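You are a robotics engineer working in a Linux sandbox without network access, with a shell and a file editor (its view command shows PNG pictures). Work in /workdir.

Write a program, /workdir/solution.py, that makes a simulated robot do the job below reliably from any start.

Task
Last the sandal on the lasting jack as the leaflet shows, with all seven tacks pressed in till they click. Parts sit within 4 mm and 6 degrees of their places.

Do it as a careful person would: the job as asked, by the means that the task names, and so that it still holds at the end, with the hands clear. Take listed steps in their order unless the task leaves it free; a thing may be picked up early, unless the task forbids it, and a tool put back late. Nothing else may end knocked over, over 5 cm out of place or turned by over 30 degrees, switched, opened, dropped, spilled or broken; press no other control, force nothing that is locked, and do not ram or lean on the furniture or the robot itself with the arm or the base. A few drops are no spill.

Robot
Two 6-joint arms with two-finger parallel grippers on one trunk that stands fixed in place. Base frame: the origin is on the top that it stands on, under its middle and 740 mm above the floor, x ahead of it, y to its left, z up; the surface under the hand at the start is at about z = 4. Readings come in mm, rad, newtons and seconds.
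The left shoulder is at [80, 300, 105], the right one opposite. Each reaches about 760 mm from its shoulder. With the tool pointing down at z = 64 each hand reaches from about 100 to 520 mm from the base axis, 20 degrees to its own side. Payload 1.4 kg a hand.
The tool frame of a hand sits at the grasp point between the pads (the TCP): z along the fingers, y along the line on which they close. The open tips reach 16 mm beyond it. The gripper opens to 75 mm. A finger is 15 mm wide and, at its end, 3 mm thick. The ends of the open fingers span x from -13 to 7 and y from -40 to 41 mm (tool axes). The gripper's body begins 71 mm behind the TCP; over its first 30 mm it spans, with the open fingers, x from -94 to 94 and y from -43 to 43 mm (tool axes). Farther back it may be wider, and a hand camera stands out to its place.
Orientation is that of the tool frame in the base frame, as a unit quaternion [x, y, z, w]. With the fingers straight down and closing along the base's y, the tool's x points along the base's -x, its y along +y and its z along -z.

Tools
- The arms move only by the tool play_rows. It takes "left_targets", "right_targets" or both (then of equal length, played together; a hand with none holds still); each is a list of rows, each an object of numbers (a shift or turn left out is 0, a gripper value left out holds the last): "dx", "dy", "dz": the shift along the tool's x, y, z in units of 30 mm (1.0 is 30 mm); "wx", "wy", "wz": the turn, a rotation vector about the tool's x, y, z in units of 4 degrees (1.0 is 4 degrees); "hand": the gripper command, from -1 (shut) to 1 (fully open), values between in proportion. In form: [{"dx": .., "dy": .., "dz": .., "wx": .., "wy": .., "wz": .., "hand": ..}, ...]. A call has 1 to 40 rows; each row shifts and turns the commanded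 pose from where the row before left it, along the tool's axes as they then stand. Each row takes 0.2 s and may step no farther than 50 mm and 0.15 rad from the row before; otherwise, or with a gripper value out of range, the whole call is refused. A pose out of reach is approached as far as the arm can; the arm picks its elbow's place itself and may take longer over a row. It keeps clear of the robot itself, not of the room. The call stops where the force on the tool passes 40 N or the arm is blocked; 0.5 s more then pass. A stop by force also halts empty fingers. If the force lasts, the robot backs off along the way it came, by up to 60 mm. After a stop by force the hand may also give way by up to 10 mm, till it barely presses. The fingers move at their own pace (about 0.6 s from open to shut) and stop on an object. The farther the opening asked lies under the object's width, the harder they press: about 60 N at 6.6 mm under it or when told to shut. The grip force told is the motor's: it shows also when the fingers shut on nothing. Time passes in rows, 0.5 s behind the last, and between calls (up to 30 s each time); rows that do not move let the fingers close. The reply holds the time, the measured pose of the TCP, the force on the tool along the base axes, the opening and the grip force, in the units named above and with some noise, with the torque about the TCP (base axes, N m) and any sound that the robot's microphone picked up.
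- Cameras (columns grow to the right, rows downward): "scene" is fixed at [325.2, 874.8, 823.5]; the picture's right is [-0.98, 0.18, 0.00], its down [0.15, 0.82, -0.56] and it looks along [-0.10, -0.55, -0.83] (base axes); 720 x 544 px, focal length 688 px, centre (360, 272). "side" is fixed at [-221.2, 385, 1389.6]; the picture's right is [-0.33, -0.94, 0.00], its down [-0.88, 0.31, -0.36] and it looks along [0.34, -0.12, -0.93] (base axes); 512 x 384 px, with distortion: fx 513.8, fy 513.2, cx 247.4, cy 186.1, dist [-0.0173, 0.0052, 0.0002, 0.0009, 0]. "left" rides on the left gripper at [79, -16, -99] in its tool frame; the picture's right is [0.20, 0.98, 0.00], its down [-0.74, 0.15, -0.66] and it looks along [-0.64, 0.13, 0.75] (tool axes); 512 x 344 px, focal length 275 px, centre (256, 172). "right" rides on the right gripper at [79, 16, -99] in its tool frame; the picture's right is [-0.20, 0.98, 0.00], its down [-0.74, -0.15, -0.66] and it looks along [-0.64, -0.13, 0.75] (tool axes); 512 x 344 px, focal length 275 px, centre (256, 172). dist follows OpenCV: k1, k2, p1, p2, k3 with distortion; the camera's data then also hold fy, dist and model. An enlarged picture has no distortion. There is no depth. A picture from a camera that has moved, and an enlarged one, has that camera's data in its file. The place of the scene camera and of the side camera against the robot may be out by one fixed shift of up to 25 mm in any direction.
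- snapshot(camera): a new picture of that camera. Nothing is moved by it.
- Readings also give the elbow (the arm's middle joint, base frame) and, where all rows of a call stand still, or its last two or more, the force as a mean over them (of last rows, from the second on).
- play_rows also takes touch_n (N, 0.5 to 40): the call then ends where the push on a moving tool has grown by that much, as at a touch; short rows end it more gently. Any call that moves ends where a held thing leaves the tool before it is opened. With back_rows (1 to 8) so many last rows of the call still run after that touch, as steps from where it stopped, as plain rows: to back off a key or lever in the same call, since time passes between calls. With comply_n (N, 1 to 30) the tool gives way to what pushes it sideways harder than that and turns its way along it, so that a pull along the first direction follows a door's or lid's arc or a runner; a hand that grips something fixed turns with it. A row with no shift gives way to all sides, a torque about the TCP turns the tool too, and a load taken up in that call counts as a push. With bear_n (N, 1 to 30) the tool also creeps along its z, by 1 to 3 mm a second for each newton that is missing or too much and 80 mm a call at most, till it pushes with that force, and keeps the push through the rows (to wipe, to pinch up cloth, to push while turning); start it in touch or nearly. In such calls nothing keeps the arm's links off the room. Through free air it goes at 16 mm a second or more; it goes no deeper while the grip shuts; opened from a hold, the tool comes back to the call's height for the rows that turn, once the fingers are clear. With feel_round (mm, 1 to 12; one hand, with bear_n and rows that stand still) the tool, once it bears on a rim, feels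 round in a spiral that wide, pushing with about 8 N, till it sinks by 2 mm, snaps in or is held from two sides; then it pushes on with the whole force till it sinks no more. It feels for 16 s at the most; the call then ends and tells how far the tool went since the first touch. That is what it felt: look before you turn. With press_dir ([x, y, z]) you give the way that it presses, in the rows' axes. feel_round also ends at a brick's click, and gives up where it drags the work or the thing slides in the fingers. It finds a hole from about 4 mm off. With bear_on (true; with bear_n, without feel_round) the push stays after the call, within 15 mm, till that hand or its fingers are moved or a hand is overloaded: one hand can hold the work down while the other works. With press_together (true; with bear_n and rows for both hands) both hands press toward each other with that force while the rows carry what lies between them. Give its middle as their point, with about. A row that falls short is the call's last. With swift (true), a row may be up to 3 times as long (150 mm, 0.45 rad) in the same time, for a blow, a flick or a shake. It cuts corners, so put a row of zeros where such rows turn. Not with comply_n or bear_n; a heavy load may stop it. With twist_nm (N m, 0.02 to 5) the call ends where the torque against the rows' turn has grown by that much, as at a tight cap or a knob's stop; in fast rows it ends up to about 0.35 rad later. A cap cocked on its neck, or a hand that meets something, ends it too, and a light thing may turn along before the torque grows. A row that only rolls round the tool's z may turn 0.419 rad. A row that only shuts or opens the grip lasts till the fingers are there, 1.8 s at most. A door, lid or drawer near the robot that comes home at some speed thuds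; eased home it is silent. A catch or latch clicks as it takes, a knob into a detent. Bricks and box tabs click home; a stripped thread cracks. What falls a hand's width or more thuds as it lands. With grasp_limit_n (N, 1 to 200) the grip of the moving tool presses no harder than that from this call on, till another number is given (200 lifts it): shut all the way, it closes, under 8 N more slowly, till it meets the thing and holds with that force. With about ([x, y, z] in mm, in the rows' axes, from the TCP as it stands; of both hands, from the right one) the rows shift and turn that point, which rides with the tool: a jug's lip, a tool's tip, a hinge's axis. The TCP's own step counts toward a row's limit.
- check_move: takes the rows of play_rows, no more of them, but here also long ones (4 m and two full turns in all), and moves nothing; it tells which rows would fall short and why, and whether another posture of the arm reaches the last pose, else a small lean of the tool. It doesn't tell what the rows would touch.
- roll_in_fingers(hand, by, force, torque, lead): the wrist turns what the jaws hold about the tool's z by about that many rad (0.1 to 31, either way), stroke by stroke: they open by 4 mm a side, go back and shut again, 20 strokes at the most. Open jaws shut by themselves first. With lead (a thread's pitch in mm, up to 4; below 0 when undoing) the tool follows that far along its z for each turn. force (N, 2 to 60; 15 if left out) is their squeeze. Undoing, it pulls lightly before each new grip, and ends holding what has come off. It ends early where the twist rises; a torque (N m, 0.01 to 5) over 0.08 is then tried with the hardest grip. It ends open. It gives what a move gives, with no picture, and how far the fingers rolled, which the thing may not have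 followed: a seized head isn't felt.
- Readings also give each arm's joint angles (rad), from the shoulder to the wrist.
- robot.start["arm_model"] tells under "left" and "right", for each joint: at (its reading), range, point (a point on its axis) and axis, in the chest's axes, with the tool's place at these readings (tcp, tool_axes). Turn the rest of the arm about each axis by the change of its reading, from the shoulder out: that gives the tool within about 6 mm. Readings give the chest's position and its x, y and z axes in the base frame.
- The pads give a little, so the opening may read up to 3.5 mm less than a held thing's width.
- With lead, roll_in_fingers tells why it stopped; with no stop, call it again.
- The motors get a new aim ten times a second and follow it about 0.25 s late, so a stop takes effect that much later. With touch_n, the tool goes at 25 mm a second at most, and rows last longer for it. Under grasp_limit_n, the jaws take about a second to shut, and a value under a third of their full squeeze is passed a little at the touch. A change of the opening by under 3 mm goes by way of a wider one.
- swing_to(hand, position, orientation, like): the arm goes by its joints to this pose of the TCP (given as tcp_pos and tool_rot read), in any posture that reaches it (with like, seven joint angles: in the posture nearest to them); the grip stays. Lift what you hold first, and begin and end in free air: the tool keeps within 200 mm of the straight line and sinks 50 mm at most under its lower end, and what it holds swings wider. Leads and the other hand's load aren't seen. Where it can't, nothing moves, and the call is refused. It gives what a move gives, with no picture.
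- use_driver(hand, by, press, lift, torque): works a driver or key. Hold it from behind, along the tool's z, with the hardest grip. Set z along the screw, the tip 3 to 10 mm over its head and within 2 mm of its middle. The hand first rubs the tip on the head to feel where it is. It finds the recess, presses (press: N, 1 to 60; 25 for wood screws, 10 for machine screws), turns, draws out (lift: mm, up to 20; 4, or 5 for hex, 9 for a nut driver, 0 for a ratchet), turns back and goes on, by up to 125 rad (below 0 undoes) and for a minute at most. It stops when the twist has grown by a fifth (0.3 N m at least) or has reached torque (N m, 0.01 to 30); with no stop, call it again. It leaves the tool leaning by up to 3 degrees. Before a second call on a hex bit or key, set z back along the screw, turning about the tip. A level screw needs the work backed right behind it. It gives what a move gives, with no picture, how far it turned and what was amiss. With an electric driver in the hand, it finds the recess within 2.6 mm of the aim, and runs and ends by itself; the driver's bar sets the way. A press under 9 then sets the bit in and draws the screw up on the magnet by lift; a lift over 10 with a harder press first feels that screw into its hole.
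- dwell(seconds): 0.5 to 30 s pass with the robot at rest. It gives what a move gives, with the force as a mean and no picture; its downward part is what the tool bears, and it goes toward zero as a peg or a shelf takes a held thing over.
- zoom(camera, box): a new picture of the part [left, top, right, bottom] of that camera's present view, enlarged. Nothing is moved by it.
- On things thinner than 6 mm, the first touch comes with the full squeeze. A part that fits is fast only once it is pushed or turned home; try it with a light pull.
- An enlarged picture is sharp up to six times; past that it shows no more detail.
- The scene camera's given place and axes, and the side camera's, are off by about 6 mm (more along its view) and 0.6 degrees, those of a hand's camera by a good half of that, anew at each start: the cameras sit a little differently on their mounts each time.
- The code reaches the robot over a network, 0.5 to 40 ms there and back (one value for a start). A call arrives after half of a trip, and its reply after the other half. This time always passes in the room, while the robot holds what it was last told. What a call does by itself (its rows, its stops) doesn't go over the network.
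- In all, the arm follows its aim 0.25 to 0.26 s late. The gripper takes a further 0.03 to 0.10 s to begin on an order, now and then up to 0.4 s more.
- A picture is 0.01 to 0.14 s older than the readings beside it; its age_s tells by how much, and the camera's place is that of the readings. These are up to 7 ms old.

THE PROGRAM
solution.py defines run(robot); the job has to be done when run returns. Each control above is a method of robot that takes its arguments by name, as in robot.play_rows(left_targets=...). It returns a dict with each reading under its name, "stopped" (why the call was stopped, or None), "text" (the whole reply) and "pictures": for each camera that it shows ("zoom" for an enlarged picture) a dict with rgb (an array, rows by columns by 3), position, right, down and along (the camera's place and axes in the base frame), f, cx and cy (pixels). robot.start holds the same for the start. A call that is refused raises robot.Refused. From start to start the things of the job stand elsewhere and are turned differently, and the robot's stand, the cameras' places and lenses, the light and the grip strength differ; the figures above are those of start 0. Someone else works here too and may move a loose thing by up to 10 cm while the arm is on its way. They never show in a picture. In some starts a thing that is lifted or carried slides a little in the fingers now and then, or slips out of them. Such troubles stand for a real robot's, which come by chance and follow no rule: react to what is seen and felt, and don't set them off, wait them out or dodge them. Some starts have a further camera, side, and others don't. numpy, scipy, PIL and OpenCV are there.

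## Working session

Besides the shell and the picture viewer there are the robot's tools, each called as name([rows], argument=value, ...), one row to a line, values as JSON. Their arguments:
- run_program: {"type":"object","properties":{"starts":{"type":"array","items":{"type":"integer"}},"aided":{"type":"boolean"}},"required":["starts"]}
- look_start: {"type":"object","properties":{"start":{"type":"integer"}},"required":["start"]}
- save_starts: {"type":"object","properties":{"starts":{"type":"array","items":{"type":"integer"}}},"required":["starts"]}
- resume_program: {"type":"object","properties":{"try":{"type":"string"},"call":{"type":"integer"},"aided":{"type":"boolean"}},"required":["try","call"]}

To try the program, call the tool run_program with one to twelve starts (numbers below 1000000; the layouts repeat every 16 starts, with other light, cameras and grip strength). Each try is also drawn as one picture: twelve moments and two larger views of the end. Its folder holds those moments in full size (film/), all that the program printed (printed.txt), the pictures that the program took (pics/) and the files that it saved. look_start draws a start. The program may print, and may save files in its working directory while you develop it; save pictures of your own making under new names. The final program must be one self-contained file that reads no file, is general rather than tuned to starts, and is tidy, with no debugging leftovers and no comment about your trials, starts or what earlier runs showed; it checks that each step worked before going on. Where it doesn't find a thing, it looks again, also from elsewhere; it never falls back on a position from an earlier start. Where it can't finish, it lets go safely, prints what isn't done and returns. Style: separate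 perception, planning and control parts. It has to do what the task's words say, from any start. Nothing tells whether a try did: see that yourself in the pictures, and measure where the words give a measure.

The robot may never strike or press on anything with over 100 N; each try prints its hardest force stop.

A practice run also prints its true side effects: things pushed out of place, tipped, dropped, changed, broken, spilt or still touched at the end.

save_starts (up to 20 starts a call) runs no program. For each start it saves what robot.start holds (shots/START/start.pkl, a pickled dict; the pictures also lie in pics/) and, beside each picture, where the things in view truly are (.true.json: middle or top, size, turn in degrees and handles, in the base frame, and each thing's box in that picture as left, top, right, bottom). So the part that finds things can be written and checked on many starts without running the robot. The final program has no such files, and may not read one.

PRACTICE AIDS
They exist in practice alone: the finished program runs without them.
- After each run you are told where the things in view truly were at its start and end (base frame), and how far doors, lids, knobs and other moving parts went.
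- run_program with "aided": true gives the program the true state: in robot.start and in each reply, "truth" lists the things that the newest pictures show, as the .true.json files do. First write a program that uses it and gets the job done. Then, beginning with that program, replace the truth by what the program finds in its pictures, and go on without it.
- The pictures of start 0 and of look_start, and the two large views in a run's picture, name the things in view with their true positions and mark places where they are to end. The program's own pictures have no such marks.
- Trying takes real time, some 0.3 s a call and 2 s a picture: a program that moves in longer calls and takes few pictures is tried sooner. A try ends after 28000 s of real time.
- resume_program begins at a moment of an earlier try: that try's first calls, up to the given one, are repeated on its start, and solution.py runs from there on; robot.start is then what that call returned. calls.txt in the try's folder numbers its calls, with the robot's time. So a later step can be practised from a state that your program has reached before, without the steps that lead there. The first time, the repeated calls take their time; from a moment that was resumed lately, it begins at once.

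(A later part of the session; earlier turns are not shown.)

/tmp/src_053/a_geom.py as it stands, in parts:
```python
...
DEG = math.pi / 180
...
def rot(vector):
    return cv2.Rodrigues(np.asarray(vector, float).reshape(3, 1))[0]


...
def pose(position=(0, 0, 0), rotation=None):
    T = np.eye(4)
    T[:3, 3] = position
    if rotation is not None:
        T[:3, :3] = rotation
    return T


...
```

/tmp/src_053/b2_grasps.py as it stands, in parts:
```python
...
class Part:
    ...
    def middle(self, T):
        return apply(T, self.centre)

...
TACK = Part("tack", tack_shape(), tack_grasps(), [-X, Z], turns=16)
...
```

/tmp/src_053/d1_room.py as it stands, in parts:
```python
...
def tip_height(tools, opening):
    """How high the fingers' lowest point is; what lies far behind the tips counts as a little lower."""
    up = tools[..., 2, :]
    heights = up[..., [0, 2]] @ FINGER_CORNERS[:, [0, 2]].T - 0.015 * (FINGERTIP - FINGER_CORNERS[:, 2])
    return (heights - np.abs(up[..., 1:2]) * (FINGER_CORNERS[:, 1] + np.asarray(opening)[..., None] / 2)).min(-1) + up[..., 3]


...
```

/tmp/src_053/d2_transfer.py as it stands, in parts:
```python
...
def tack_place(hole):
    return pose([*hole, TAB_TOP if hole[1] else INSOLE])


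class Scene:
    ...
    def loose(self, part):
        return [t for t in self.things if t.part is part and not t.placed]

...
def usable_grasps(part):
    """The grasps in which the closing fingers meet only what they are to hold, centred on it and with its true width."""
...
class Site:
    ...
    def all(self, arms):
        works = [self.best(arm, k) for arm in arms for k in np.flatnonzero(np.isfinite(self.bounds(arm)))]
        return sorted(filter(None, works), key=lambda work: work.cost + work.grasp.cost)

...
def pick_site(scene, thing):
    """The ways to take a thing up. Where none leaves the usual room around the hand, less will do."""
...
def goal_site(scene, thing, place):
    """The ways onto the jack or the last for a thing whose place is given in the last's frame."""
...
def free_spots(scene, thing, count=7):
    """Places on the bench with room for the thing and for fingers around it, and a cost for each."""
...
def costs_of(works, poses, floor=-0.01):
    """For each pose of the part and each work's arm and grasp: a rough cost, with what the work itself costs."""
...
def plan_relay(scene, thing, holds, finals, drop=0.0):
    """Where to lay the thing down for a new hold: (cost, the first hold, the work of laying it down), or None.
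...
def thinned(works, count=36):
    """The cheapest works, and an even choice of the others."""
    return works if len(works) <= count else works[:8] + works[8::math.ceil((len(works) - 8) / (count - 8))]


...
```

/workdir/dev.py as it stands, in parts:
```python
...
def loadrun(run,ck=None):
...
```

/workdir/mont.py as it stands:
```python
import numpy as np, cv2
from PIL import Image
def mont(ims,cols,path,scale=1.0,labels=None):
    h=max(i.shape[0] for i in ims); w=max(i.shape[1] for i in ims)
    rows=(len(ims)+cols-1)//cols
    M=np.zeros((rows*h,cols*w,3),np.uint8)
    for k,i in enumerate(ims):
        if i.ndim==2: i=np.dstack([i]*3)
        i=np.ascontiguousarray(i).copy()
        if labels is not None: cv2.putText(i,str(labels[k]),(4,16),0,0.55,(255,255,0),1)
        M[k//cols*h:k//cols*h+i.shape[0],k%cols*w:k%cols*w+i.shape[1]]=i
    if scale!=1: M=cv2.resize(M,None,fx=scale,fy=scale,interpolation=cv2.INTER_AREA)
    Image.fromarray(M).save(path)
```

```bash
cd /workdir && sed -n 58,112p src/d2_transfer.py; grep -h "STEP\|TROUBLE\|TEXT\|LAY\|ASIDE\|HAND\|PICK\|RAKE\|LOST\|examined" runs/053_start92/log.txt | tail -70 | cut -c1-200
```

```text
    def loose(self, part):
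        return [t for t in self.things if t.part is part and not t.placed]

    def lose(self, thing):
        self.things.remove(thing)
        self.lost.append(thing)

    def tack_at(self, hole):
        """The tack that stands in a hole."""
        place = self.thing(LAST).pose @ tack_place(hole)
        return next((t for t in self.lying() if t.part is TACK and t.pose[2, 2] > 0.95 and gap(t.pose, place)[0] < 8), None)

    def has(self, part, T, without=()):
        """Whether a fit shows a thing that is known already, or only the jack's label, which looks like a shank."""
        corners = apply(inv(self.jack) @ T, part.corners)
        label = part is SHANK_PART and (np.abs(corners - LABEL.mean(0)) < np.ptp(LABEL, axis=0) / 2 + [8, 4, 8]).all()
        return label or any(t.part is part and np.linalg.norm(t.middle - part.middle(T)) < 9 for t in self.lying(without))

    def with_only(self, things):
        scene = copy.copy(self)
        scene.things = list(things)
        return scene

    def assembly(self, without=()):
        """The last with all that is on it, as one shape in the last's frame."""
        last = self.thing(LAST)
        return joined([t.part.mesh.moved(inv(last.pose) @ t.pose) for t in self.things if t.placed and t not in without])

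    def base_for(self, thing):
        """The shape that a thing is put on, and its pose."""
        return (JACK, self.jack) if thing.part is LAST else (self.assembly([thing]), self.thing(LAST).pose)

    def move_assembly(self, T):
        change = T @ inv(self.thing(LAST).pose)
        for thing in self.things:
            if thing.placed:
                thing.pose = change @ thing.pose

    def may_bear(self, part, T):
        """Whether what a part is put on, the jack or the last on it, can have this pose."""
        return np.less(gap(T @ LAST_ON_JACK if part is LAST else T, self.jack @ LAST_ON_JACK), (11, 4.5 * DEG)).all()

    def inspect(self, thing, guesses, views, stale=(), offsets=()):
        """Measures a thing on the jack or the last, together with what it is on. Returns its pose there, or None.

        A tack or the shank is first taken to be where the first guess says, as holes and pins leave it no other place.
        """
        part, (shape, base), found = thing.part, self.base_for(thing), []
        tries = [(3, np.array([0.5, 0.5, 2.5, 0.02, 0.02, 0.02]), guesses[0])] * (part in (TACK, SHANK_PART))
        tries += [(reach, reach * np.repeat([0.8, 0.012], 3), guess) for reach in (3.5, 9) for guess in guesses]
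        for reach, sigma, guess in tries:
            bodies = [Body(shape, base, (1.5, 1.5, 1, 0.01, 0.01, 0.02)), Body(part.mesh, base @ guess, sigma, None, stale)]
            under, fit = fit_shapes(bodies, views, reach, samples=450, offsets=dict(offsets))
            say("  inspected %.2f %.2f | %.2f %.2f w%.2f" % (under.support, under.seen, fit.support, fit.seen, fit.weakest), dpose(under.pose, fit.pose))  #D
            fit.support *= self.may_bear(part, under.pose)
1300 1872s cpu239| SET ASIDE tack
1300 1872s cpu239| LAY tack [151.82  -1.44  12.21]
1307 1880s cpu239| PICK tack left width 11.9 open 35.9 cost 0.09+0.51 [ 0.   -0.04 -1.  ]
1316 1888s cpu240| TROUBLE no hold on the tack suits its place
1317 1888s cpu240| LAY tack [151.83  -1.44  12.24]
1328 1908s cpu241| STEP heel piece (210, 0) 7
1328 1908s cpu242| PICK tack left width 11.9 open 35.9 cost 0.08+0.51 [ 0.   -0.04 -1.  ]
1340 1924s cpu243| SET ASIDE tack
1340 1924s cpu243| LAY tack [151.83  -1.44  12.22]
1347 1932s cpu244| PICK tack left width 11.9 open 35.9 cost 0.09+0.51 [ 0.   -0.04 -1.  ]
1355 1939s cpu244| SET ASIDE tack
1355 1939s cpu244| LAY tack [151.82  -1.44  12.23]
1362 1947s cpu245| PICK tack left width 11.9 open 35.9 cost 0.09+0.51 [ 0.   -0.04 -1.  ]
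1371 1955s cpu246| SET ASIDE tack
1371 1955s cpu246| LAY tack [151.82  -1.45  12.24]
1378 1963s cpu247| PICK tack left width 11.9 open 35.9 cost 0.08+0.51 [-0.   -0.04 -1.  ]
1386 1971s cpu247| TROUBLE no hold on the tack suits its place
1387 1971s cpu247| LAY tack [151.82  -1.44  12.21]
1398 1988s cpu249| STEP heel piece (210, 0) 8
1398 1988s cpu251| PICK tack left width 11.9 open 35.9 cost 0.08+0.51 [ 0.   -0.04 -1.  ]
1406 2002s cpu251| SET ASIDE tack
1406 2002s cpu251| LAY tack [151.82  -1.44  12.22]
1414 2011s cpu252| PICK tack left width 11.9 open 35.9 cost 0.08+0.51 [ 0.   -0.04 -1.  ]
1424 2020s cpu252| SET ASIDE tack
1424 2020s cpu252| LAY tack [151.82  -1.44  12.22]
1431 2028s cpu253| PICK tack left width 11.9 open 35.9 cost 0.08+0.51 [ 0.   -0.04 -1.  ]
1440 2036s cpu253| SET ASIDE tack
1440 2036s cpu253| LAY tack [151.82  -1.44  12.21]
1447 2043s cpu254| PICK tack left width 11.9 open 35.9 cost 0.08+0.51 [ 0.   -0.04 -1.  ]
1456 2051s cpu254| TROUBLE no hold on the tack suits its place
1457 2051s cpu254| LAY tack [151.83  -1.44  12.24]
1468 2069s cpu255| STEP heel piece (210, 0) 9
1468 2069s cpu256| PICK tack left width 11.9 open 35.9 cost 0.09+0.51 [ 0.01 -0.04 -1.  ]
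1477 2083s cpu256| SET ASIDE tack
1477 2083s cpu256| LAY tack [151.82  -1.45  12.27]
1484 2090s cpu257| PICK tack left width 11.9 open 35.9 cost 0.09+0.51 [ 0.   -0.05 -1.  ]
1493 2098s cpu257| SET ASIDE tack
1493 2098s cpu257| LAY tack [151.83  -1.44  12.23]
1501 2107s cpu258| PICK tack left width 11.9 open 35.9 cost 0.08+0.51 [ 0.   -0.04 -1.  ]
1509 2115s cpu258| SET ASIDE tack
1509 2115s cpu258| LAY tack [151.82  -1.45  12.25]
1516 2122s cpu259| PICK tack left width 11.9 open 35.9 cost 0.08+0.51 [ 0.   -0.04 -1.  ]
1526 2131s cpu259| TROUBLE no hold on the tack suits its place
1527 2131s cpu259| LAY tack [151.81  -1.44  12.22]
1538 2150s cpu260| STEP heel piece (210, 0) 10
1538 2150s cpu261| PICK tack left width 11.9 open 35.9 cost 0.08+0.51 [ 0.   -0.04 -1.  ]
1548 2166s cpu261| SET ASIDE tack
1548 2166s cpu261| LAY tack [151.82  -1.44  12.22]
1555 2174s cpu262| PICK tack left width 11.9 open 35.9 cost 0.08+0.51 [ 0.   -0.04 -1.  ]
1564 2182s cpu262| SET ASIDE tack
1564 2182s cpu262| LAY tack [151.82  -1.44  12.23]
1571 2190s cpu263| PICK tack left width 11.9 open 35.9 cost 0.08+0.51 [ 0.   -0.04 -1.  ]
1580 2198s cpu263| SET ASIDE tack
1580 2198s cpu263| LAY tack [151.84  -1.44  12.23]
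1587 2205s cpu264| PICK tack left width 11.9 open 35.9 cost 0.09+0.51 [ 0.01 -0.04 -1.  ]
1596 2213s cpu264| TROUBLE no hold on the tack suits its place
1597 2213s cpu264| LAY tack [151.83  -1.44  12.24]
1608 2230s cpu265| STEP heel piece (210, 0) 11
1608 2230s cpu266| PICK tack left width 11.9 open 35.9 cost 0.08+0.51 [ 0.01 -0.04 -1.  ]
1618 2245s cpu266| SET ASIDE tack
1618 2245s cpu267| LAY tack [151.81  -1.44  12.24]
1625 2253s cpu267| PICK tack left width 11.9 open 35.9 cost 0.08+0.51 [ 0.   -0.04 -1.  ]
1636 2263s cpu267| SET ASIDE tack
1636 2263s cpu267| LAY tack [151.84  -1.43  12.2 ]
1644 2271s cpu268| PICK tack left width 11.9 open 35.9 cost 0.10+0.51 [ 0.01 -0.04 -1.  ]
1653 2280s cpu268| SET ASIDE tack
1653 2280s cpu268| LAY tack [151.83  -1.44  12.23]
1661 2288s cpu269| PICK tack left width 11.9 open 35.9 cost 0.10+0.51 [ 0.01 -0.04 -1.  ]
1670 2297s cpu269| TROUBLE no hold on the tack suits its place
1671 2297s cpu269| LAY tack [151.82  -1.44  12.23]
```

```bash
cd /workdir && grep -h "STEP\|TROUBLE\|TEXT\|LAY\|ASIDE\|HAND\|PICK\|RAKE\|LOST\|examined" runs/053_start92/log.txt | awk '$1>700 && $1<1010' | cut -c1-200; cat src/b2_grasps.py | sed -n 1,156p
```

```text
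 701 1066s cpu165| SET ASIDE tack
 701 1066s cpu165| LAY tack [151.84  -1.41  12.12]
 708 1077s cpu166| PICK tack left width 11.9 open 35.9 cost 0.08+0.51 [ 0.   -0.02 -1.  ]
 716 1086s cpu167| SET ASIDE tack
 716 1086s cpu167| LAY tack [151.82  -1.44  12.21]
 723 1094s cpu168| PICK tack left width 11.9 open 35.9 cost 0.08+0.51 [ 0.01 -0.04 -1.  ]
 734 1104s cpu168| SET ASIDE tack
 734 1104s cpu168| LAY tack [151.82  -1.44  12.23]
 741 1112s cpu169| PICK tack left width 11.9 open 35.9 cost 0.08+0.51 [ 0.01 -0.04 -1.  ]
 749 1119s cpu169| TROUBLE no hold on the tack suits its place
 755 1132s cpu170| STEP heel piece (34, 16) 1
 755 1132s cpu171| SET ASIDE tack
 755 1132s cpu171| LAY tack [152.01  -1.97  12.8 ]
 767 1158s cpu173|   examined tack [152.  -1.  14.] [159. -11.  13.] 0.88 0.77
 768 1166s cpu174| PICK tack right width 11.9 open 35.9 cost 0.10+0.51 [ 0.01 -0.01 -1.  ]
 776 1180s cpu175| SET ASIDE tack
 776 1180s cpu175| LAY tack [151.81  -1.36  12.2 ]
 783 1188s cpu176| PICK tack right width 11.9 open 35.9 cost 0.09+0.51 [-0.01  0.04 -1.  ]
 794 1197s cpu176| SET ASIDE tack
 794 1197s cpu176| LAY tack [151.81  -1.35  12.22]
 801 1205s cpu177| PICK tack right width 11.9 open 35.9 cost 0.10+0.51 [-0.01  0.04 -1.  ]
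 809 1212s cpu177| SET ASIDE tack
 809 1212s cpu177| LAY tack [151.81  -1.35  12.24]
 816 1220s cpu178| TROUBLE no hold on the tack suits its place
 820 1230s cpu179| STEP heel piece (34, 16) 2
 820 1230s cpu182| PICK tack right width 11.9 open 35.9 cost 0.19+0.22 [ 0.66  0.13 -0.74]
 832 1249s cpu183| LAY tack [464.22  20.35   5.93]
 841 1267s cpu183| PICK tack left width 11.9 open 35.9 cost 0.31+0.90 [-0.07 -0.34 -0.94]
 874 1307s cpu187| TEXT ['heard: snap']
 879 1311s cpu188| STEP heel piece (210, 0) 0
 880 1317s cpu189| PICK tack right width 11.9 open 35.9 cost 0.10+0.51 [-0.01  0.04 -1.  ]
 891 1329s cpu190| SET ASIDE tack
 891 1329s cpu190| LAY tack [151.8   -1.36  12.2 ]
 899 1338s cpu190| PICK tack right width 11.9 open 35.9 cost 0.09+0.51 [-0.01  0.04 -1.  ]
 907 1345s cpu191| SET ASIDE tack
 907 1345s cpu191| LAY tack [151.82  -1.35  12.21]
 914 1353s cpu191| PICK tack right width 11.9 open 35.9 cost 0.09+0.51 [-0.01  0.04 -1.  ]
 922 1361s cpu192| SET ASIDE tack
 922 1361s cpu192| LAY tack [151.8   -1.36  12.18]
 930 1369s cpu192| PICK tack right width 11.9 open 35.9 cost 0.08+0.51 [-0.01  0.04 -1.  ]
 938 1377s cpu193| TROUBLE no hold on the tack suits its place
 944 1391s cpu194| STEP heel piece (210, 0) 1
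 944 1391s cpu195| SET ASIDE tack
 944 1391s cpu195| LAY tack [151.8   -0.78  12.74]
 957 1426s cpu198|   examined tack [152.  -1.  14.] [151.  18.   9.] 0.29 0.2
 957 1426s cpu198| TROUBLE the tack is lost
 961 1436s cpu198| STEP heel piece (210, 0) 2
 976 1476s cpu202| STEP heel piece (210, 0) 2
 976 1476s cpu203| PICK tack left width 11.9 open 35.9 cost 0.08+0.51 [ 0.  0. -1.]
 986 1497s cpu206| SET ASIDE tack
 986 1497s cpu206| LAY tack [151.82  -1.44  12.22]
 994 1506s cpu207| PICK tack left width 11.9 open 35.9 cost 0.08+0.51 [ 0.   -0.05 -1.  ]
1002 1513s cpu207| SET ASIDE tack
1002 1513s cpu207| LAY tack [151.82  -1.44  12.22]
1009 1521s cpu208| PICK tack left width 11.9 open 35.9 cost 0.08+0.51 [ 0.   -0.04 -1.  ]


# ======================================================================
# How each part can be held, how it can lie, and the way to its place
# ======================================================================

Grasp = collections.namedtuple("Grasp", "pose width approach touching cost")
TILTS = (-45, -30, -15, 0, 15, 30, 45)


def grasps_across(centre, closing, approach, width, reach, tilts=TILTS, cost=0.0, touching=False):
    """Grasps about one line of closing: the fingertips pass the centre by the reach, along the approach.

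    Touching grasps are those whose fingertips come down on what the part lies on.
    """
    closing = unit(closing)
    approach = unit(approach - closing * np.dot(approach, closing))
    grasps = []
    for tilt, side in itertools.product(tilts, (1, -1)):
        R = frame_zy(centre, rot(closing * tilt * DEG) @ approach, side * closing)[:3, :3]
        middle = R @ [0.5, 0, min(10, FINGERTIP - reach / 2)]
        ahead = ((FINGER_CORNERS[:16] * [1, 0, 1] @ R.T - middle) @ approach).max()
        origin = np.array(centre) - middle + approach * (reach - ahead)
        grasps.append(Grasp(pose(origin, R), width, approach, touching, cost + 0.4 * (tilt / 45) ** 2))
    return grasps


def last_grasps():
    grasps = []
    for x, cost in ((74, 0), (62, 0.2), (86, 0.4), (48, 0.8)):
        grasps += grasps_across((x, 0, 0), Y, -Z, 51.6, 26, (-60,) + TILTS + (60,), cost)
    for (x, depth, cost), side in itertools.product(((136, 42, 2), (146, 38, 2.5), (160, 33, 3.5)), (-1, 1)):
        grasps += grasps_across((x, 0, -depth / 2), Z, side * Y, depth, 5, cost=cost)
    return grasps


def insole_grasps():
    grasps = grasps_across((86, 0, 0), Y, -Z, 52.2, INSOLE, cost=2.0, touching=True)
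    for x, cost in ((86, 0), (74, 0.4), (56, 1.0)):
        grasps += grasps_across((x, 0, 0), Y, -Z, 52.2, 6, cost=cost)
    return grasps


def shank_grasps():
    grasps = [g for x, cost in ((0, 0), (-12, 0.3), (12, 0.3), (-24, 1), (24, 1))
              for g in grasps_across((x, 0, 0), Y, -Z, 16, SHANK, (-40, -25, 0, 25, 40), cost, touching=True)]
    for x, roll in itertools.product((-10, 0, 10), (-22 * DEG, 22 * DEG)):      # for a shank that leans on one edge
        grasps += grasps_across((x, 0, 0), rot(X * roll) @ Y, -Z, 15.4, 4, (-30, 0, 30), 2.5, touching=True)
    return grasps + grasps_across((0, 0, 0), X, -Z, 64, SHANK, (-40, -20, 0, 20, 40), 2.2, touching=True)


def tab_grasps(rims, reach, touching=False):
    """Grasps from above, across one tab from rim to rim."""
    width, middle = rims[1, 0, 0] - rims[0, 0, 0], rims[0, 0, 1] + 8
    return [g for side in (-1, 1) for g in grasps_across((0, side * middle, 0), X, -Z, width, reach, touching=touching)]


def strap_grasps(rims):
    width, grasps = rims[1, 0, 0] - rims[0, 0, 0], tab_grasps(rims, 6)
    for k in range(len(rims[0]) - 1):
        ends = rims[:, k:k + 2].mean(1)
        inward = unit(np.cross(rims[:, k + 1].mean(0) - rims[:, k].mean(0), ends[1] - ends[0]))
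        inward *= np.sign(np.dot(inward, rims.mean((0, 1)) - ends[0]))
        tab = k in (0, len(rims[0]) - 2)
        if tab or k in (2, 4, 6, 8, 10):
            for near, far in (ends, ends[::-1]):
                grasps += grasps_across(near + inward * SHEET / 2, inward, far - near, SHEET, 11,
                                        (-55, -30, 0, 30, 55), 0.0 if tab or k == 6 else 0.4)
        if k in (2, 6, 10):
            grasps += grasps_across(ends.mean(0), X, inward, width, 8, (-30, 0, 30), 0.5)
    return grasps


def heel_grasps():
    sides = (((0, 0, 0), -Z, 15, 0), ((-9, 0, 0), -Z, 15, 0.2), ((-2, 0, -28.7), Z, 15, 0), ((0, 0, -12), X, 10, 0.5))
    grasps = [g for centre, approach, reach, cost in sides for g in grasps_across(centre, Y, approach, 58, reach, cost=cost)]
    outline = [((3, 28.8, 0), Y), ((3, -28.8, 0), -Y), ((-30.5, 18, 0), unit(Y - X)), ((-30.5, -18, 0), unit(-Y - X)), ((-38, 0, 0), -X)]
    for edge, outward in outline:       # across the flange from above, and on the wall from its open side
        grasps += grasps_across(edge - 10 * outward, outward, -Z, 20.5, 9, (-48, -25, 0, 25, 48), 1.5)
        grasps += grasps_across(edge - outward - 28.7 * Z, outward, Z, 2, 11, (-48, -25, 0, 25, 48), 1.2)
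    return grasps


def tack_grasps():
    """The fingertips stay just above the head's underside. A steep tool presses best, and a low camera sees the pin."""
    from_side = [g._replace(pose=shifted(g.pose, Z * (1.3 - apply(g.pose, FINGER_CORNERS[:8])[:, 2].min())),
                            cost=1.6 * (1 - abs(g.pose[2, 2]) / 0.77) + 0.8 * (g.pose[2, 0] > 0))
                 for g in grasps_across((0, 0, 9), Y, -X, 12, 4.2, (-50, -42, -34, -20, 0, 20, 34, 42, 50))]
    in_a_corner = [g for aside in (-3.5, 0, 3.5) for g in grasps_across((0, aside, -1), Z, -X, 26, 4.2, (-25, 0, 25), 2.5 + abs(aside) / 6)]
    in_a_corner += grasps_across((0, 0, -6), Y, Z, 2.8, 3.5, (-45, 0, 45), 2.5)
    for height, width in ((13, 12), (1, 12), (-9, 2.8)):
        in_a_corner += grasps_across((0, 0, height), Y, -X, width, 4.2, (-25, 0, 25), 2.0 + (width < 12))
    return from_side + grasps_across((0, 0, 0), Y, Z, 12, 9.5, (-45, 0, 45), 0.5) + in_a_corner


def pushing_grasps():
    """The shut fingers just above the middle of a tack's head."""
    tilts = (-50, -35, -18, 0, 18, 35, 50)
    return [g._replace(pose=shifted(g.pose, -X * lowest_spot(g.pose)[0])) for g in grasps_across((0, 0, TACK_HEAD), Y, -Z, 0, -3, tilts)]


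def lowest_spot(tool):
    """The middle of the fingertips' lowest part."""
    corners = apply(tool, FINGER_CORNERS[:12] * [1, 0, 1])
    return corners[corners[:, 2] < corners[:, 2].min() + 1].mean(0)


class Part:
    """A kind of part. Its rests are the poses in which it lies still with its middle over the origin."""

    def __init__(self, name, mesh, grasps, downs, turns=1):
        self.name, self.mesh, self.grasps = name, mesh, grasps
        self.turns = [pose(rotation=rot(Z * 2 * math.pi * k / turns)) for k in range(turns)]
        self.centre = (mesh.points.min(0) + mesh.points.max(0)) / 2
        self.radius = np.linalg.norm(mesh.points - self.centre, axis=1).max()
        self.hull = ConvexHull(mesh.points)
        self.corners = mesh.points[self.hull.vertices]
        self.rests = [self.resting(down) for down in downs]

    def resting(self, down):
        faces = self.hull.equations[:, :3]
        down = faces[np.argmax(faces @ unit(down))]
        T = inv(frame_zy(self.centre, -down, Y if abs(down[1]) < 0.7 else Z))
        return shifted(T, -Z * apply(T, self.corners)[:, 2].min())

    def middle(self, T):
        return apply(T, self.centre)

    def cloud(self):
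        return self.mesh.surface(np.clip(self.radius / 30, 1.6, 3.0))

    def tinted(self):
        """Some points of the surface that have the part's colour."""
        points = self.cloud[self.cloud[:, 2] > 0.5] if self.name == "tack" else self.cloud
        return points[np.random.default_rng(0).permutation(len(points))[:90]]

    def sketch(self):
        """Few points that stand for the part while it is carried."""
        return self.mesh.surface(np.clip(self.radius / 5, 5, 16))


LAST = Part("last", last_shape(), last_grasps(), [(0.384, 0, -0.923), (-0.085, 0.969, -0.231), (-0.085, -0.969, -0.231), Z])
INSOLE_PART = Part("insole", insole_shape(), insole_grasps(), [-Z])
SHANK_PART = Part("shank", shank_shape(), shank_grasps(), [-Z], turns=2)
VAMP = Part("vamp strap", strap_shape(VAMP_RIMS, 27), strap_grasps(VAMP_RIMS), [(0.417, 0, -0.909), X, -X, Z])
BAND = Part("toe band", strap_shape(BAND_RIMS, 24), strap_grasps(BAND_RIMS), [(0.234, 0, -0.972), X, -X, Z])
HEEL = Part("heel piece", heel_shape(), heel_grasps(), [-Z, Z])
TACK = Part("tack", tack_shape(), tack_grasps(), [-X, Z], turns=16)
JACK_PART = Part("jack", JACK, [], [-Z])
PARTS, SLIDING = [LAST, INSOLE_PART, SHANK_PART, VAMP, BAND, HEEL, TACK], (VAMP, BAND, HEEL)

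PLACES = {LAST: pose(), INSOLE_PART: pose([0, 0, INSOLE]), SHANK_PART: pose([86, 0, INSOLE + SHANK]),
          VAMP: pose([140, 0, TAB_TOP]), BAND: pose([185, 0, TAB_TOP]), HEEL: pose([34, 0, TAB_TOP])}
```

```bash
cd /workdir && ./seg 053_start92 665 712 | cut -c1-220; ls runs/053_start92/ | head -30
```

```text
 669| measured 3 0.81 1.14 | 0.91 1.99 w0.88 base [-0.3 0.3 -0] [-0.1 0.9 -0] held [2.2 -0.7 -1.8] [1.4 1.6 1.6] [0.6, 0.1, -0.2]
 669| inspected 0.77 0.68 | 0.90 2.58 w0.87 [34.2 1 4.7] [0.2 0 0.5]
 669| tab offset [0.3 1 0]
 679| measured 5 0.81 1.73 | 0.87 3.18 w0.73 base [-0 -0.1 0.1] [-0.2 -0.6 -0.3] held [-0 -0.2 -0] [0.8 0.1 -0.3] [-0.1, -0.2, 0.7]
 679| lined up [[0, -0.5, -0.6]]
 680| short [[-0.4, -0.2, 0.3]] [-0.2 -0.3 0.2] [-0.4 -0.8 -0.8]
 681| pressed 4 [-0.1 -0.3 4.8] 0.9 [1 -1.9 4.1] False
 682| pressed 6.5 [-0.6 -1.5 2.5] 1.6 [0.9 1.4 7.4] False
 683| TEXT ['heard: snap']
 683| pressed 9.5 [0.7 -1.9 -3.2] 2.4 [0.9 -0.7 9.6] True
 688| inspected 0.81 1.94 | 0.92 1.68 w0.90 [33.5 -16.2 4.4] [0.4 -0.1 -90.6]
 688| verdict [-0.5 -0.2 0.2] True
 688| STEP heel piece (34, 16) 0
 688| tack costs [None, None]
 689| PICK tack left width 2.6 open 26.6 cost 0.45+2.92 [0.31 -0.63 -0.71]
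 692| refit tack 0.88 1 [0.7 0.2 -1.4] [-0.2 0.7 1.4] [-0.2 -1.2 0.3]
 694| refit tack 0.87 2 [-0.1 -0.1 0.3] [-0.1 -0.1 -0.3] [-0 -0.5 -9.1]
 699| shut tack 1.2 33.6 for 2.6 [2 -1.1 0.5] [0.5 -0.4 0.1]
 701| in hand tack 0.89 0.71 [-1.4 0.1 0.6] [0 0 0]
 701| SET ASIDE tack
 701| LAY tack [151.84 -1.41 12.12]
 708| refit tack 0.88 1 [0.1 -2.8 -1.1] [-2.6 -1.1 1.1] [0.6 0.2 -4]
 708| PICK tack left width 11.9 open 35.9 cost 0.08+0.51 [0 -0.02 -1]
 710| refit tack 0.87 1 [-1.3 2.6 2.3] [2.6 -1 -2.4] [0.1 -0.9 0.5]
 712| refit tack 0.85 2 [1 -1 -0.1] [-1.1 0.9 0.2] [-0 -0.3 -0.9]
calls.txt
ck
film
film.png
log.txt
o
pics
printed.txt
servo.pkl
solution.py
views.pkl
```

```bash
cd /workdir && cat dev.py | head -60; ls runs/053_start92/ck
```

```text
import pickle,sys,time,os
import numpy as np
from mont import mont
import glob
_src=''.join(open(f).read() for f in sorted(glob.glob('/workdir/src/*.py'))); open('/tmp/all_%d.py'%os.getuid(),'w').write(_src); exec(compile(_src,'/tmp/all_%d.py'%os.getuid(),'exec'))
np.set_printoptions(suppress=True,precision=2,linewidth=170)
def load(run):
    D=pickle.load(open(f'/workdir/runs/{run}/log.pkl','rb')); M=pickle.load(open('/workdir/exp/masks.pkl','rb'))
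    C={h:Calibration(Kinematics(D['model'][h],np.array([0,0,105.])),M[h+'C']) for h in('left','right')}
    for h in C: C[h].values=D['cal'][h]
    V={}
    for l in D['log']:
        v=View(l['pic'],C[l['arm']],l['head'],l['opening'],stand=tuple(l['q'])); v.arm=l['arm']; v.other=l.get('other'); V.setdefault(l['tag'],[]).append(v)
    return V,C
def ortho(v,T,xr,yr,sc=4,step=10,gamma=0.7):
    """plane z=0 of frame T; x to the right, y up"""
    xs=np.arange(xr[0],xr[1],1/sc); ys=np.arange(yr[1],yr[0],-1/sc)
    G=np.stack(list(np.meshgrid(xs,ys))+[np.zeros((len(ys),len(xs)))],-1)
    p=v.project(apply(T,G)).astype(np.float32)
    im=cv2.remap(v.rgb,p[...,0],p[...,1],cv2.INTER_CUBIC); im=(255*(im/255.)**gamma).astype(np.uint8)
    o=im.copy()
    for x in range(int(np.ceil(xr[0]/step))*step,int(xr[1])+1,step):
        u=int(round((x-xr[0])*sc)); cv2.line(o,(u,0),(u,len(ys)),(255,255,0) if x==0 else (255,255,255),1)
        if x%(2*step)==0: cv2.putText(im,str(x),(u+1,len(ys)-3),0,0.35,(255,255,0),1); cv2.putText(o,str(x),(u+1,len(ys)-3),0,0.35,(255,255,0),1)
    for y in range(int(np.ceil(yr[0]/step))*step,int(yr[1])+1,step):
        u=int(round((yr[1]-y)*sc)); cv2.line(o,(0,u),(len(xs),u),(255,255,0) if y==0 else (255,255,255),1)
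        if y%(2*step)==0: cv2.putText(im,str(y),(1,u-2),0,0.35,(255,255,0),1); cv2.putText(o,str(y),(1,u-2),0,0.35,(255,255,0),1)
    return cv2.addWeighted(im,0.7,o,0.3,0)
def plane(o,x,y): return pose(o,np.column_stack([x,y,np.cross(x,y)]))

def overlay(v,items,up=1,gamma=0.8,crop=None):
    im=(255*(v.rgb/255.)**gamma).astype(np.uint8)
    if up!=1: im=cv2.resize(im,None,fx=up,fy=up,interpolation=cv2.INTER_CUBIC)
    cols=[(255,0,255),(0,255,255),(255,255,0),(255,128,0),(0,0,255),(255,255,255)]; P=[]
    for k,(m,T) in enumerate(items):
        o=Outline(m,T,v,spacing=4/up)
        for p in np.round((o.pixels+0.5)*up-0.5).astype(int): im[p[1],p[0]]=cols[k%6]; im[min(p[1]+1,len(im)-1),p[0]]=cols[k%6]; P.append(p)
    return im
def tri(views,pix):
    return nearest_point(np.array([v.pose[:3,3] for v in views]),np.array([v.rays(p) for v,p in zip(views,pix)]))
def shapefit(build,P,scenes,levels=(4,3,2,1.3,0.9,0.6,0.45),psig=3.0,sig=None,posesig=(5,5,5,.1,.1,.1),keep=None,slip=(0.5,0.1),reg=None,verbose=True,spacing=4,minpx=2.0):
    """scenes: list of [T, views, (builder override)]; P dict of params (arrays ok). returns P, poses, slips"""
    keys=list(P); shp={k:np.shape(P[k]) for k in keys}
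    x=np.concatenate([np.ravel(P[k]).astype(float) for k in keys]); x0=x.copy()
    ps=np.concatenate([np.full(np.size(P[k]),1.0)*np.ravel((sig or {}).get(k,psig)) for k in keys])
    def un(x):
        o={};i=0
        for k in keys:
            n=int(np.prod(shp[k])); o[k]=x[i:i+n].reshape(shp[k]) if shp[k] else x[i]; i+=n
        return o
    Ts=[s[0].copy() for s in scenes]; T0=[t.copy() for t in Ts]
    VV=[(si,v) for si,s in enumerate(scenes) for v in s[1]]
    st=list(dict.fromkeys((si,v.stand) for si,v in VV)); slips=np.zeros((len(st),6))
    n=len(x); N=n+6*len(Ts)+6*len(st)
    for level in levels:
        found=[]; xs=x.copy(); memo={}
        for si,v in VV:
            ar=getattr(v,'args',())
            if ar not in memo: m0=build(un(x),*ar); memo[ar]=m0,np.array([(build(un(x+0.01*np.eye(n)[i]),*ar).points-m0.points)/0.01 for i in range(n)])
            m0,D=memo[ar]
0050.pkl
0089.pkl
0117.pkl
0143.pkl
0153.pkl
0172.pkl
0184.pkl
0202.pkl
0209.pkl
0230.pkl
0263.pkl
0282.pkl
0315.pkl
0330.pkl
0373.pkl
0387.pkl
0410.pkl
0443.pkl
0462.pkl
0486.pkl
0496.pkl
0519.pkl
0554.pkl
0579.pkl
0589.pkl
0614.pkl
0615.pkl
0662.pkl
0688.pkl
0749.pkl
0816.pkl
0849.pkl
0879.pkl
0938.pkl
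0957.pkl
0976.pkl
1034.pkl
1103.pkl
1169.pkl
1242.pkl
1316.pkl
1386.pkl
1456.pkl
1526.pkl
1596.pkl
1670.pkl
1679.pkl
```

```bash
cd /workdir && sed -n '/def loadrun/,/^def /p' dev.py | head -30; python - <<'E'
from dev import *
job,V=loadrun('053_start92','1034')
s=job.scene
print([(t.part.name,t.middle.round(),t.placed) for t in s.things if not t.placed], [(t.part.name,t.middle.round()) for t in s.lost])
print([(a.name,a.held and a.held.part.name) for a in s.arms])
t=s.loose(TACK)[0]
print(free_spots(s,t))
E
```

```text
def loadrun(run,ck=None):
    d=f'/workdir/sv/{run}' if isinstance(run,int) else f'/workdir/runs/{run}'
    S=pickle.load(open(f'{d}/ck/{ck}.pkl' if ck else sorted(glob.glob(d+'/ck/*.pkl'))[-1],'rb'))
    class R: start={}
    g=dict(globals()); g['_STATE']={}
    w=open('/workdir/devwrap.py').read(); exec(w[w.index('def restore'):w.index('def run(')],g)
    job=g['restore'](R(),S); A={a.name:a for a in job.arms}; V=[]
    with open(d+'/views.pkl','rb') as f:
        while True:
            try: r=pickle.load(f)
            except EOFError: break
            T=r['told']; pic=dict(f=r['f'],cx=r['centre'][0]+.5,cy=r['centre'][1]+.5,rgb=cv2.imdecode(np.frombuffer(r['png'],np.uint8),1),position=T[:3,3],right=T[:3,0],down=T[:3,1],along=T[:3,2])
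            ld=r['load'] and (next(p for p in PARTS if p.name==r['load'][0]).mesh,r['load'][1])
            b=r.get('beside'); b=b and Hand(b[0],r.get('bstand') or (b[0],r['call']),b[1],b[2],b[3] and (next(p for p in PARTS if p.name==b[3][0]).mesh,b[3][1]))
            v=View(pic,A[r['arm']].calibration,r['heading'],Hand(r['arm'],r['stand'],np.eye(4),r['opening'],ld),b); v.call=r['call']; v.truth=r['truth']; V.append(v)
    return job,V
def sheet(ims,cols,path='/tmp/a.png',sc=1):
[('tack', array([151.,  -1.,  61.]), False)] []
[('left', 'tack'), ('right', None)]
[(array([151.82,  -1.4 ,   0.  ]), np.float64(0.0)), (array([152.57,  70.6 ,   0.  ]), np.float64(0.0)), (array([151.07, -73.39,   0.  ]), np.float64(0.0)), (array([392.06,  20.11,   0.  ]), np.float64(0.0)), (array([464.05,  19.37,   0.  ]), np.float64(0.0)), (array([514.54, 258.85,   0.  ]), np.float64(0.0)), (array([ 174.32, -145.64,    0.  ]), np.float64(0.987367162338848))]
```

```bash
cd /workdir && python - <<'E'
from dev import *
job,V=loadrun('053_start92','0976')
s=job.scene
t=s.loose(TACK)[0]
print(t.pose.round(2), t.missed)
goal=goal_site(s,t,tack_place((210,0)))
src=pick_site(s,t)
holds=src.all(s.arms)
G=usable_grasps(TACK)
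idx=lambda g:[k for k,h in enumerate(G) if np.allclose(h.pose,g.pose)][0]
print('holds',len(holds),[(w.arm.name[0],idx(w.grasp),round(w.cost+w.grasp.cost,1)) for w in holds])
fin=goal.all(s.arms)
print('finals',len(fin),[(w.arm.name[0],idx(w.grasp),round(w.cost+w.grasp.cost,1)) for w in fin])
for k,g in enumerate(G): print(k,g.pose[:3,2].round(2),g.pose[:3,1].round(2),g.pose[:3,3].round(1),round(g.width,1),round(g.cost,2))
for d in (0,3,6,9): 
    t0=time.time(); r=plan_relay(s,t,thinned(holds),thinned(fin),d); print(d, r and (r[0],idx(r[1].grasp),r[2].way[-1][:3,3]),time.time()-t0)
E
```

```text
[[ -1.     0.     0.   152.85]
 [  0.     1.     0.    11.58]
 [ -0.     0.    -1.    12.67]
 [  0.     0.     0.     1.  ]] []
holds 16 [('l', 20, np.float64(0.6)), ('l', 21, np.float64(0.6)), ('r', 20, np.float64(0.6)), ('r', 21, np.float64(0.6)), ('r', 18, np.float64(1.0)), ('r', 23, np.float64(1.0)), ('l', 18, np.float64(1.0)), ('l', 23, np.float64(1.0)), ('l', 44, np.float64(2.5)), ('l', 45, np.float64(2.5)), ('r', 44, np.float64(2.5)), ('r', 45, np.float64(2.5)), ('l', 42, np.float64(2.9)), ('l', 47, np.float64(2.9)), ('r', 42, np.float64(2.9)), ('r', 47, np.float64(2.9))]
finals 17 [('l', 1, np.float64(0.2)), ('r', 1, np.float64(0.2)), ('r', 3, np.float64(0.4)), ('l', 3, np.float64(0.5)), ('r', 5, np.float64(0.6)), ('l', 5, np.float64(0.7)), ('r', 7, np.float64(1.0)), ('r', 0, np.float64(1.0)), ('r', 2, np.float64(1.2)), ('r', 4, np.float64(1.4)), ('l', 0, np.float64(1.8)), ('l', 7, np.float64(2.0)), ('l', 49, np.float64(2.3)), ('r', 49, np.float64(2.4)), ('r', 48, np.float64(2.5)), ('r', 51, np.float64(2.9)), ('r', 9, np.float64(3.4))]
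0 [-0.64  0.   -0.77] [0. 1. 0.] [10.7  0.  18.1] 11.9 0.82
1 [-0.64  0.   -0.77] [ 0. -1.  0.] [11.4  0.  17.4] 11.9 0.02
2 [-0.74  0.   -0.67] [0. 1. 0.] [11.7  0.  17.2] 11.9 1.02
3 [-0.74  0.   -0.67] [ 0. -1.  0.] [12.4  0.  16.5] 11.9 0.22
4 [-0.83  0.   -0.56] [0. 1. 0.] [12.4  0.  16.3] 11.9 1.25
5 [-0.83  0.   -0.56] [ 0. -1.  0.] [13.   0.  15.2] 11.9 0.45
6 [-0.94  0.   -0.34] [0. 1. 0.] [12.9  0.  14.4] 11.9 1.7
7 [-0.94  0.   -0.34] [ 0. -1.  0.] [13.2  0.  12.8] 11.9 0.9
8 [-1.  0.  0.] [0. 1. 0.] [11.8  0.  10.3] 11.9 2.41
9 [-1.  0.  0.] [ 0. -1.  0.] [11.8  0.   8.6] 11.9 1.61
10 [-0.94  0.    0.34] [0. 1. 0.] [13.2  0.   5.1] 11.9 1.7
11 [-0.94  0.    0.34] [ 0. -1.  0.] [12.9  0.   3.5] 11.9 0.9
12 [-0.83  0.    0.56] [0. 1. 0.] [13.   0.   1.2] 11.9 1.25
13 [-0.83  0.    0.56] [ 0. -1.  0.] [12.4  0.  -0.2] 11.9 0.45
14 [-0.74  0.    0.67] [0. 1. 0.] [12.4  0.  -1. ] 11.9 1.02
15 [-0.74  0.    0.67] [ 0. -1.  0.] [11.7  0.  -2.3] 11.9 0.22
16 [-0.64  0.    0.77] [0. 1. 0.] [11.4  0.  -3.3] 11.9 0.82
17 [-0.64  0.    0.77] [ 0. -1.  0.] [10.7  0.  -4.3] 11.9 0.02
18 [-0.71  0.    0.71] [0. 1. 0.] [ 6.7  0.  -6.1] 11.9 0.91
19 [-0.71  0.    0.71] [ 0. -1.  0.] [ 7.4  0.  -6.8] 11.9 0.91
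20 [0. 0. 1.] [0. 1. 0.] [-0.5  0.  -6.5] 11.9 0.51
21 [0. 0. 1.] [ 0. -1.  0.] [ 0.5  0.  -6.5] 11.9 0.51
22 [0.71 0.   0.71] [0. 1. 0.] [-7.4  0.  -6.8] 11.9 0.91
23 [0.71 0.   0.71] [ 0. -1.  0.] [-6.7  0.  -6.1] 11.9 0.91
24 [-0.91  0.42  0.  ] [0. 0. 1.] [12.8 -7.3 -1. ] 26.0 3.21
25 [-0.91  0.42  0.  ] [ 0.  0. -1.] [13.3 -8.2 -1. ] 26.0 3.21
26 [-1.  0.  0.] [0. 0. 1.] [11.8 -3.  -1. ] 26.0 3.08
27 [-1.  0.  0.] [ 0.  0. -1.] [11.8 -4.  -1. ] 26.0 3.08
28 [-0.91 -0.42  0.  ] [0. 0. 1.] [13.3  1.2 -1. ] 26.0 3.21
29 [-0.91 -0.42  0.  ] [ 0.  0. -1.] [12.8  0.3 -1. ] 26.0 3.21
30 [-0.91  0.42  0.  ] [0. 0. 1.] [12.8 -3.8 -1. ] 26.0 2.62
31 [-0.91  0.42  0.  ] [ 0.  0. -1.] [13.3 -4.7 -1. ] 26.0 2.62
32 [-1.  0.  0.] [0. 0. 1.] [11.8  0.5 -1. ] 26.0 2.5
33 [-1.  0.  0.] [ 0.  0. -1.] [11.8 -0.5 -1. ] 26.0 2.5
34 [-0.91 -0.42  0.  ] [0. 0. 1.] [13.3  4.7 -1. ] 26.0 2.62
35 [-0.91 -0.42  0.  ] [ 0.  0. -1.] [12.8  3.8 -1. ] 26.0 2.62
36 [-0.91  0.42  0.  ] [0. 0. 1.] [12.8 -0.3 -1. ] 26.0 3.21
37 [-0.91  0.42  0.  ] [ 0.  0. -1.] [13.3 -1.2 -1. ] 26.0 3.21
38 [-1.  0.  0.] [0. 0. 1.] [11.8  4.  -1. ] 26.0 3.08
39 [-1.  0.  0.] [ 0.  0. -1.] [11.8  3.  -1. ] 26.0 3.08
40 [-0.91 -0.42  0.  ] [0. 0. 1.] [13.3  8.2 -1. ] 26.0 3.21
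41 [-0.91 -0.42  0.  ] [ 0.  0. -1.] [12.8  7.3 -1. ] 26.0 3.21
42 [-0.71  0.    0.71] [0. 1. 0.] [  6.7   0.  -18.1] 2.6 2.92
43 [-0.71  0.    0.71] [ 0. -1.  0.] [  7.4   0.  -18.8] 2.6 2.92
44 [0. 0. 1.] [0. 1. 0.] [ -0.5   0.  -18.5] 2.6 2.52
45 [0. 0. 1.] [ 0. -1.  0.] [  0.5   0.  -18.5] 2.6 2.52
46 [0.71 0.   0.71] [0. 1. 0.] [ -7.4   0.  -18.8] 2.6 2.92
47 [0.71 0.   0.71] [ 0. -1.  0.] [ -6.7   0.  -18.1] 2.6 2.92
48 [-0.91  0.   -0.42] [0. 1. 0.] [12.8  0.  16.8] 11.9 2.14
49 [-0.91  0.   -0.42] [ 0. -1.  0.] [13.3  0.  17.7] 11.9 2.14
50 [-1.  0.  0.] [0. 1. 0.] [11.8  0.  12.5] 11.9 2.01
51 [-1.  0.  0.] [ 0. -1.  0.] [11.8  0.  13.5] 11.9 2.01
52 [-0.91  0.    0.42] [0. 1. 0.] [13.3  0.   8.3] 11.9 2.14
53 [-0.91  0.    0.42] [ 0. -1.  0.] [12.8  0.   9.2] 11.9 2.14
54 [-0.91  0.   -0.42] [0. 1. 0.] [12.8  0.   4.8] 11.9 2.14
55 [-0.91  0.   -0.42] [ 0. -1.  0.] [13.3  0.   5.7] 11.9 2.14
56 [-1.  0.  0.] [0. 1. 0.] [11.8  0.   0.5] 11.9 2.01
57 [-1.  0.  0.] [ 0. -1.  0.] [11.8  0.   1.5] 11.9 2.01
58 [-0.91  0.    0.42] [0. 1. 0.] [13.3  0.  -3.7] 11.9 2.14
59 [-0.91  0.    0.42] [ 0. -1.  0.] [12.8  0.  -2.8] 11.9 2.14
60 [-0.91  0.   -0.42] [0. 1. 0.] [12.8  0.  -5.2] 2.6 3.14
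61 [-1.  0.  0.] [0. 1. 0.] [11.8  0.  -9.5] 2.6 3.02
62 [-0.91  0.    0.42] [0. 1. 0.] [ 13.3   0.  -13.7] 2.6 3.14
0 None 0.07473421096801758
3 None 0.03956794738769531
6 None 0.039214372634887695
9 None 0.03876161575317383
```

```bash
cd /workdir && sed -n '/def tack_shape/,/^$/p' src/b1_parts.py; grep -n "TACK_" src/b1_parts.py | head -5; ls runs | grep -E "start(12|28|44|60|76|92)$"; python - <<'E'
from dev import *
job,V=loadrun('053_start92','0976')
s=job.scene
t=s.loose(TACK)[0]
goal=goal_site(s,t,tack_place((210,0)))
src=pick_site(s,t)
holds=src.all(s.arms)
G=usable_grasps(TACK)
idx=lambda g:[k for k,h in enumerate(G) if np.allclose(h.pose,g.pose)][0]
fin=goal.all(s.arms)
print(TACK.rests[0].round(2))
spots=free_spots(s,t)
poses=np.array([pose(spot, rot(Z * yaw * DEG)) @ TACK.rests[0] for spot,c in spots for yaw in range(0,360,20)])
for drop in (0,3,9,15):
    first=costs_of(holds,poses,-0.01-drop); second=costs_of(fin,poses)
    print(drop,np.isfinite(first).sum(0),np.isfinite(second).sum(0))
for k in (18,23,42,47):
    T=TACK.rests[0]@G[k].pose; print(k,T[:3,2].round(2),tip_height(T,G[k].width+8))
print(s.arms[0].balls)
E
```

```text
def tack_shape():
    head = turned(0, 0, [(0, 5.95), (0.85, 6.05), (3, 5.6), (6, 5.4), (9, 5.5), (11.1, 6.05), (11.7, 5.85), (12, 5.3)])
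    return head + turned(0, 0, [(-TACK_PIN, 0.15), (-9.7, 1.4), (0, 1.4)], 8)

29:TACK_PIN, TACK_HEAD = 14.0, 12.0
93:    return head + turned(0, 0, [(-TACK_PIN, 0.15), (-9.7, 1.4), (0, 1.4)], 8)
006_start12
007_start12
012_start12
047_start44
049_start44
052_start76
053_start92
[[-0.   -0.   -1.   -1.  ]
 [ 0.    1.    0.    0.  ]
 [ 1.    0.    0.    5.93]
 [ 0.    0.    0.    1.  ]]
0 [0 0 0 0 0 0 0 0 0 0 0 0 0 0 0 0] [ 0  0  0  0 45 39 58  0 47 52  0 56 49 53 56 58 58]
3 [0 0 0 0 0 0 0 0 0 0 0 0 0 0 0 0] [ 0  0  0  0 45 39 58  0 47 52  0 56 49 53 56 58 58]
9 [0 0 0 0 0 0 0 0 0 0 0 0 0 0 0 0] [ 0  0  0  0 45 39 58  0 47 52  0 56 49 53 56 58 58]
15 [0 0 0 0 0 0 0 0 0 0 0 0 0 0 0 0] [ 0  0  0  0 45 39 58  0 47 52  0 56 49 53 56 58 58]
18 [-0.71  0.   -0.71] -15.238792317377069
23 [-0.71  0.    0.71] -61.560733094502645
42 [-0.71  0.   -0.71] -15.238792317377069
47 [-0.71  0.    0.71] -61.560733094502645
[[ -76.  -28.  -80.   21.]
 [ -76.    0.  -80.   21.]
 [ -76.   28.  -80.   21.]
 [ -44.  -28.  -80.   21.]
 [ -44.    0.  -80.   21.]
 [ -44.   28.  -80.   21.]
 [ -12.  -28.  -80.   21.]
 [ -12.    0.  -80.   21.]
 [ -12.   28.  -80.   21.]
 [  85.  -16. -105.   20.]
 [  58.  -12. -114.   10.]
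 [  36.   -8. -121.   10.]
 [  12.   -4. -128.   10.]
 [ -76.    0. -104.   22.]
 [ -44.    0. -122.   38.]
 [ -44.    0. -160.   40.]]
```

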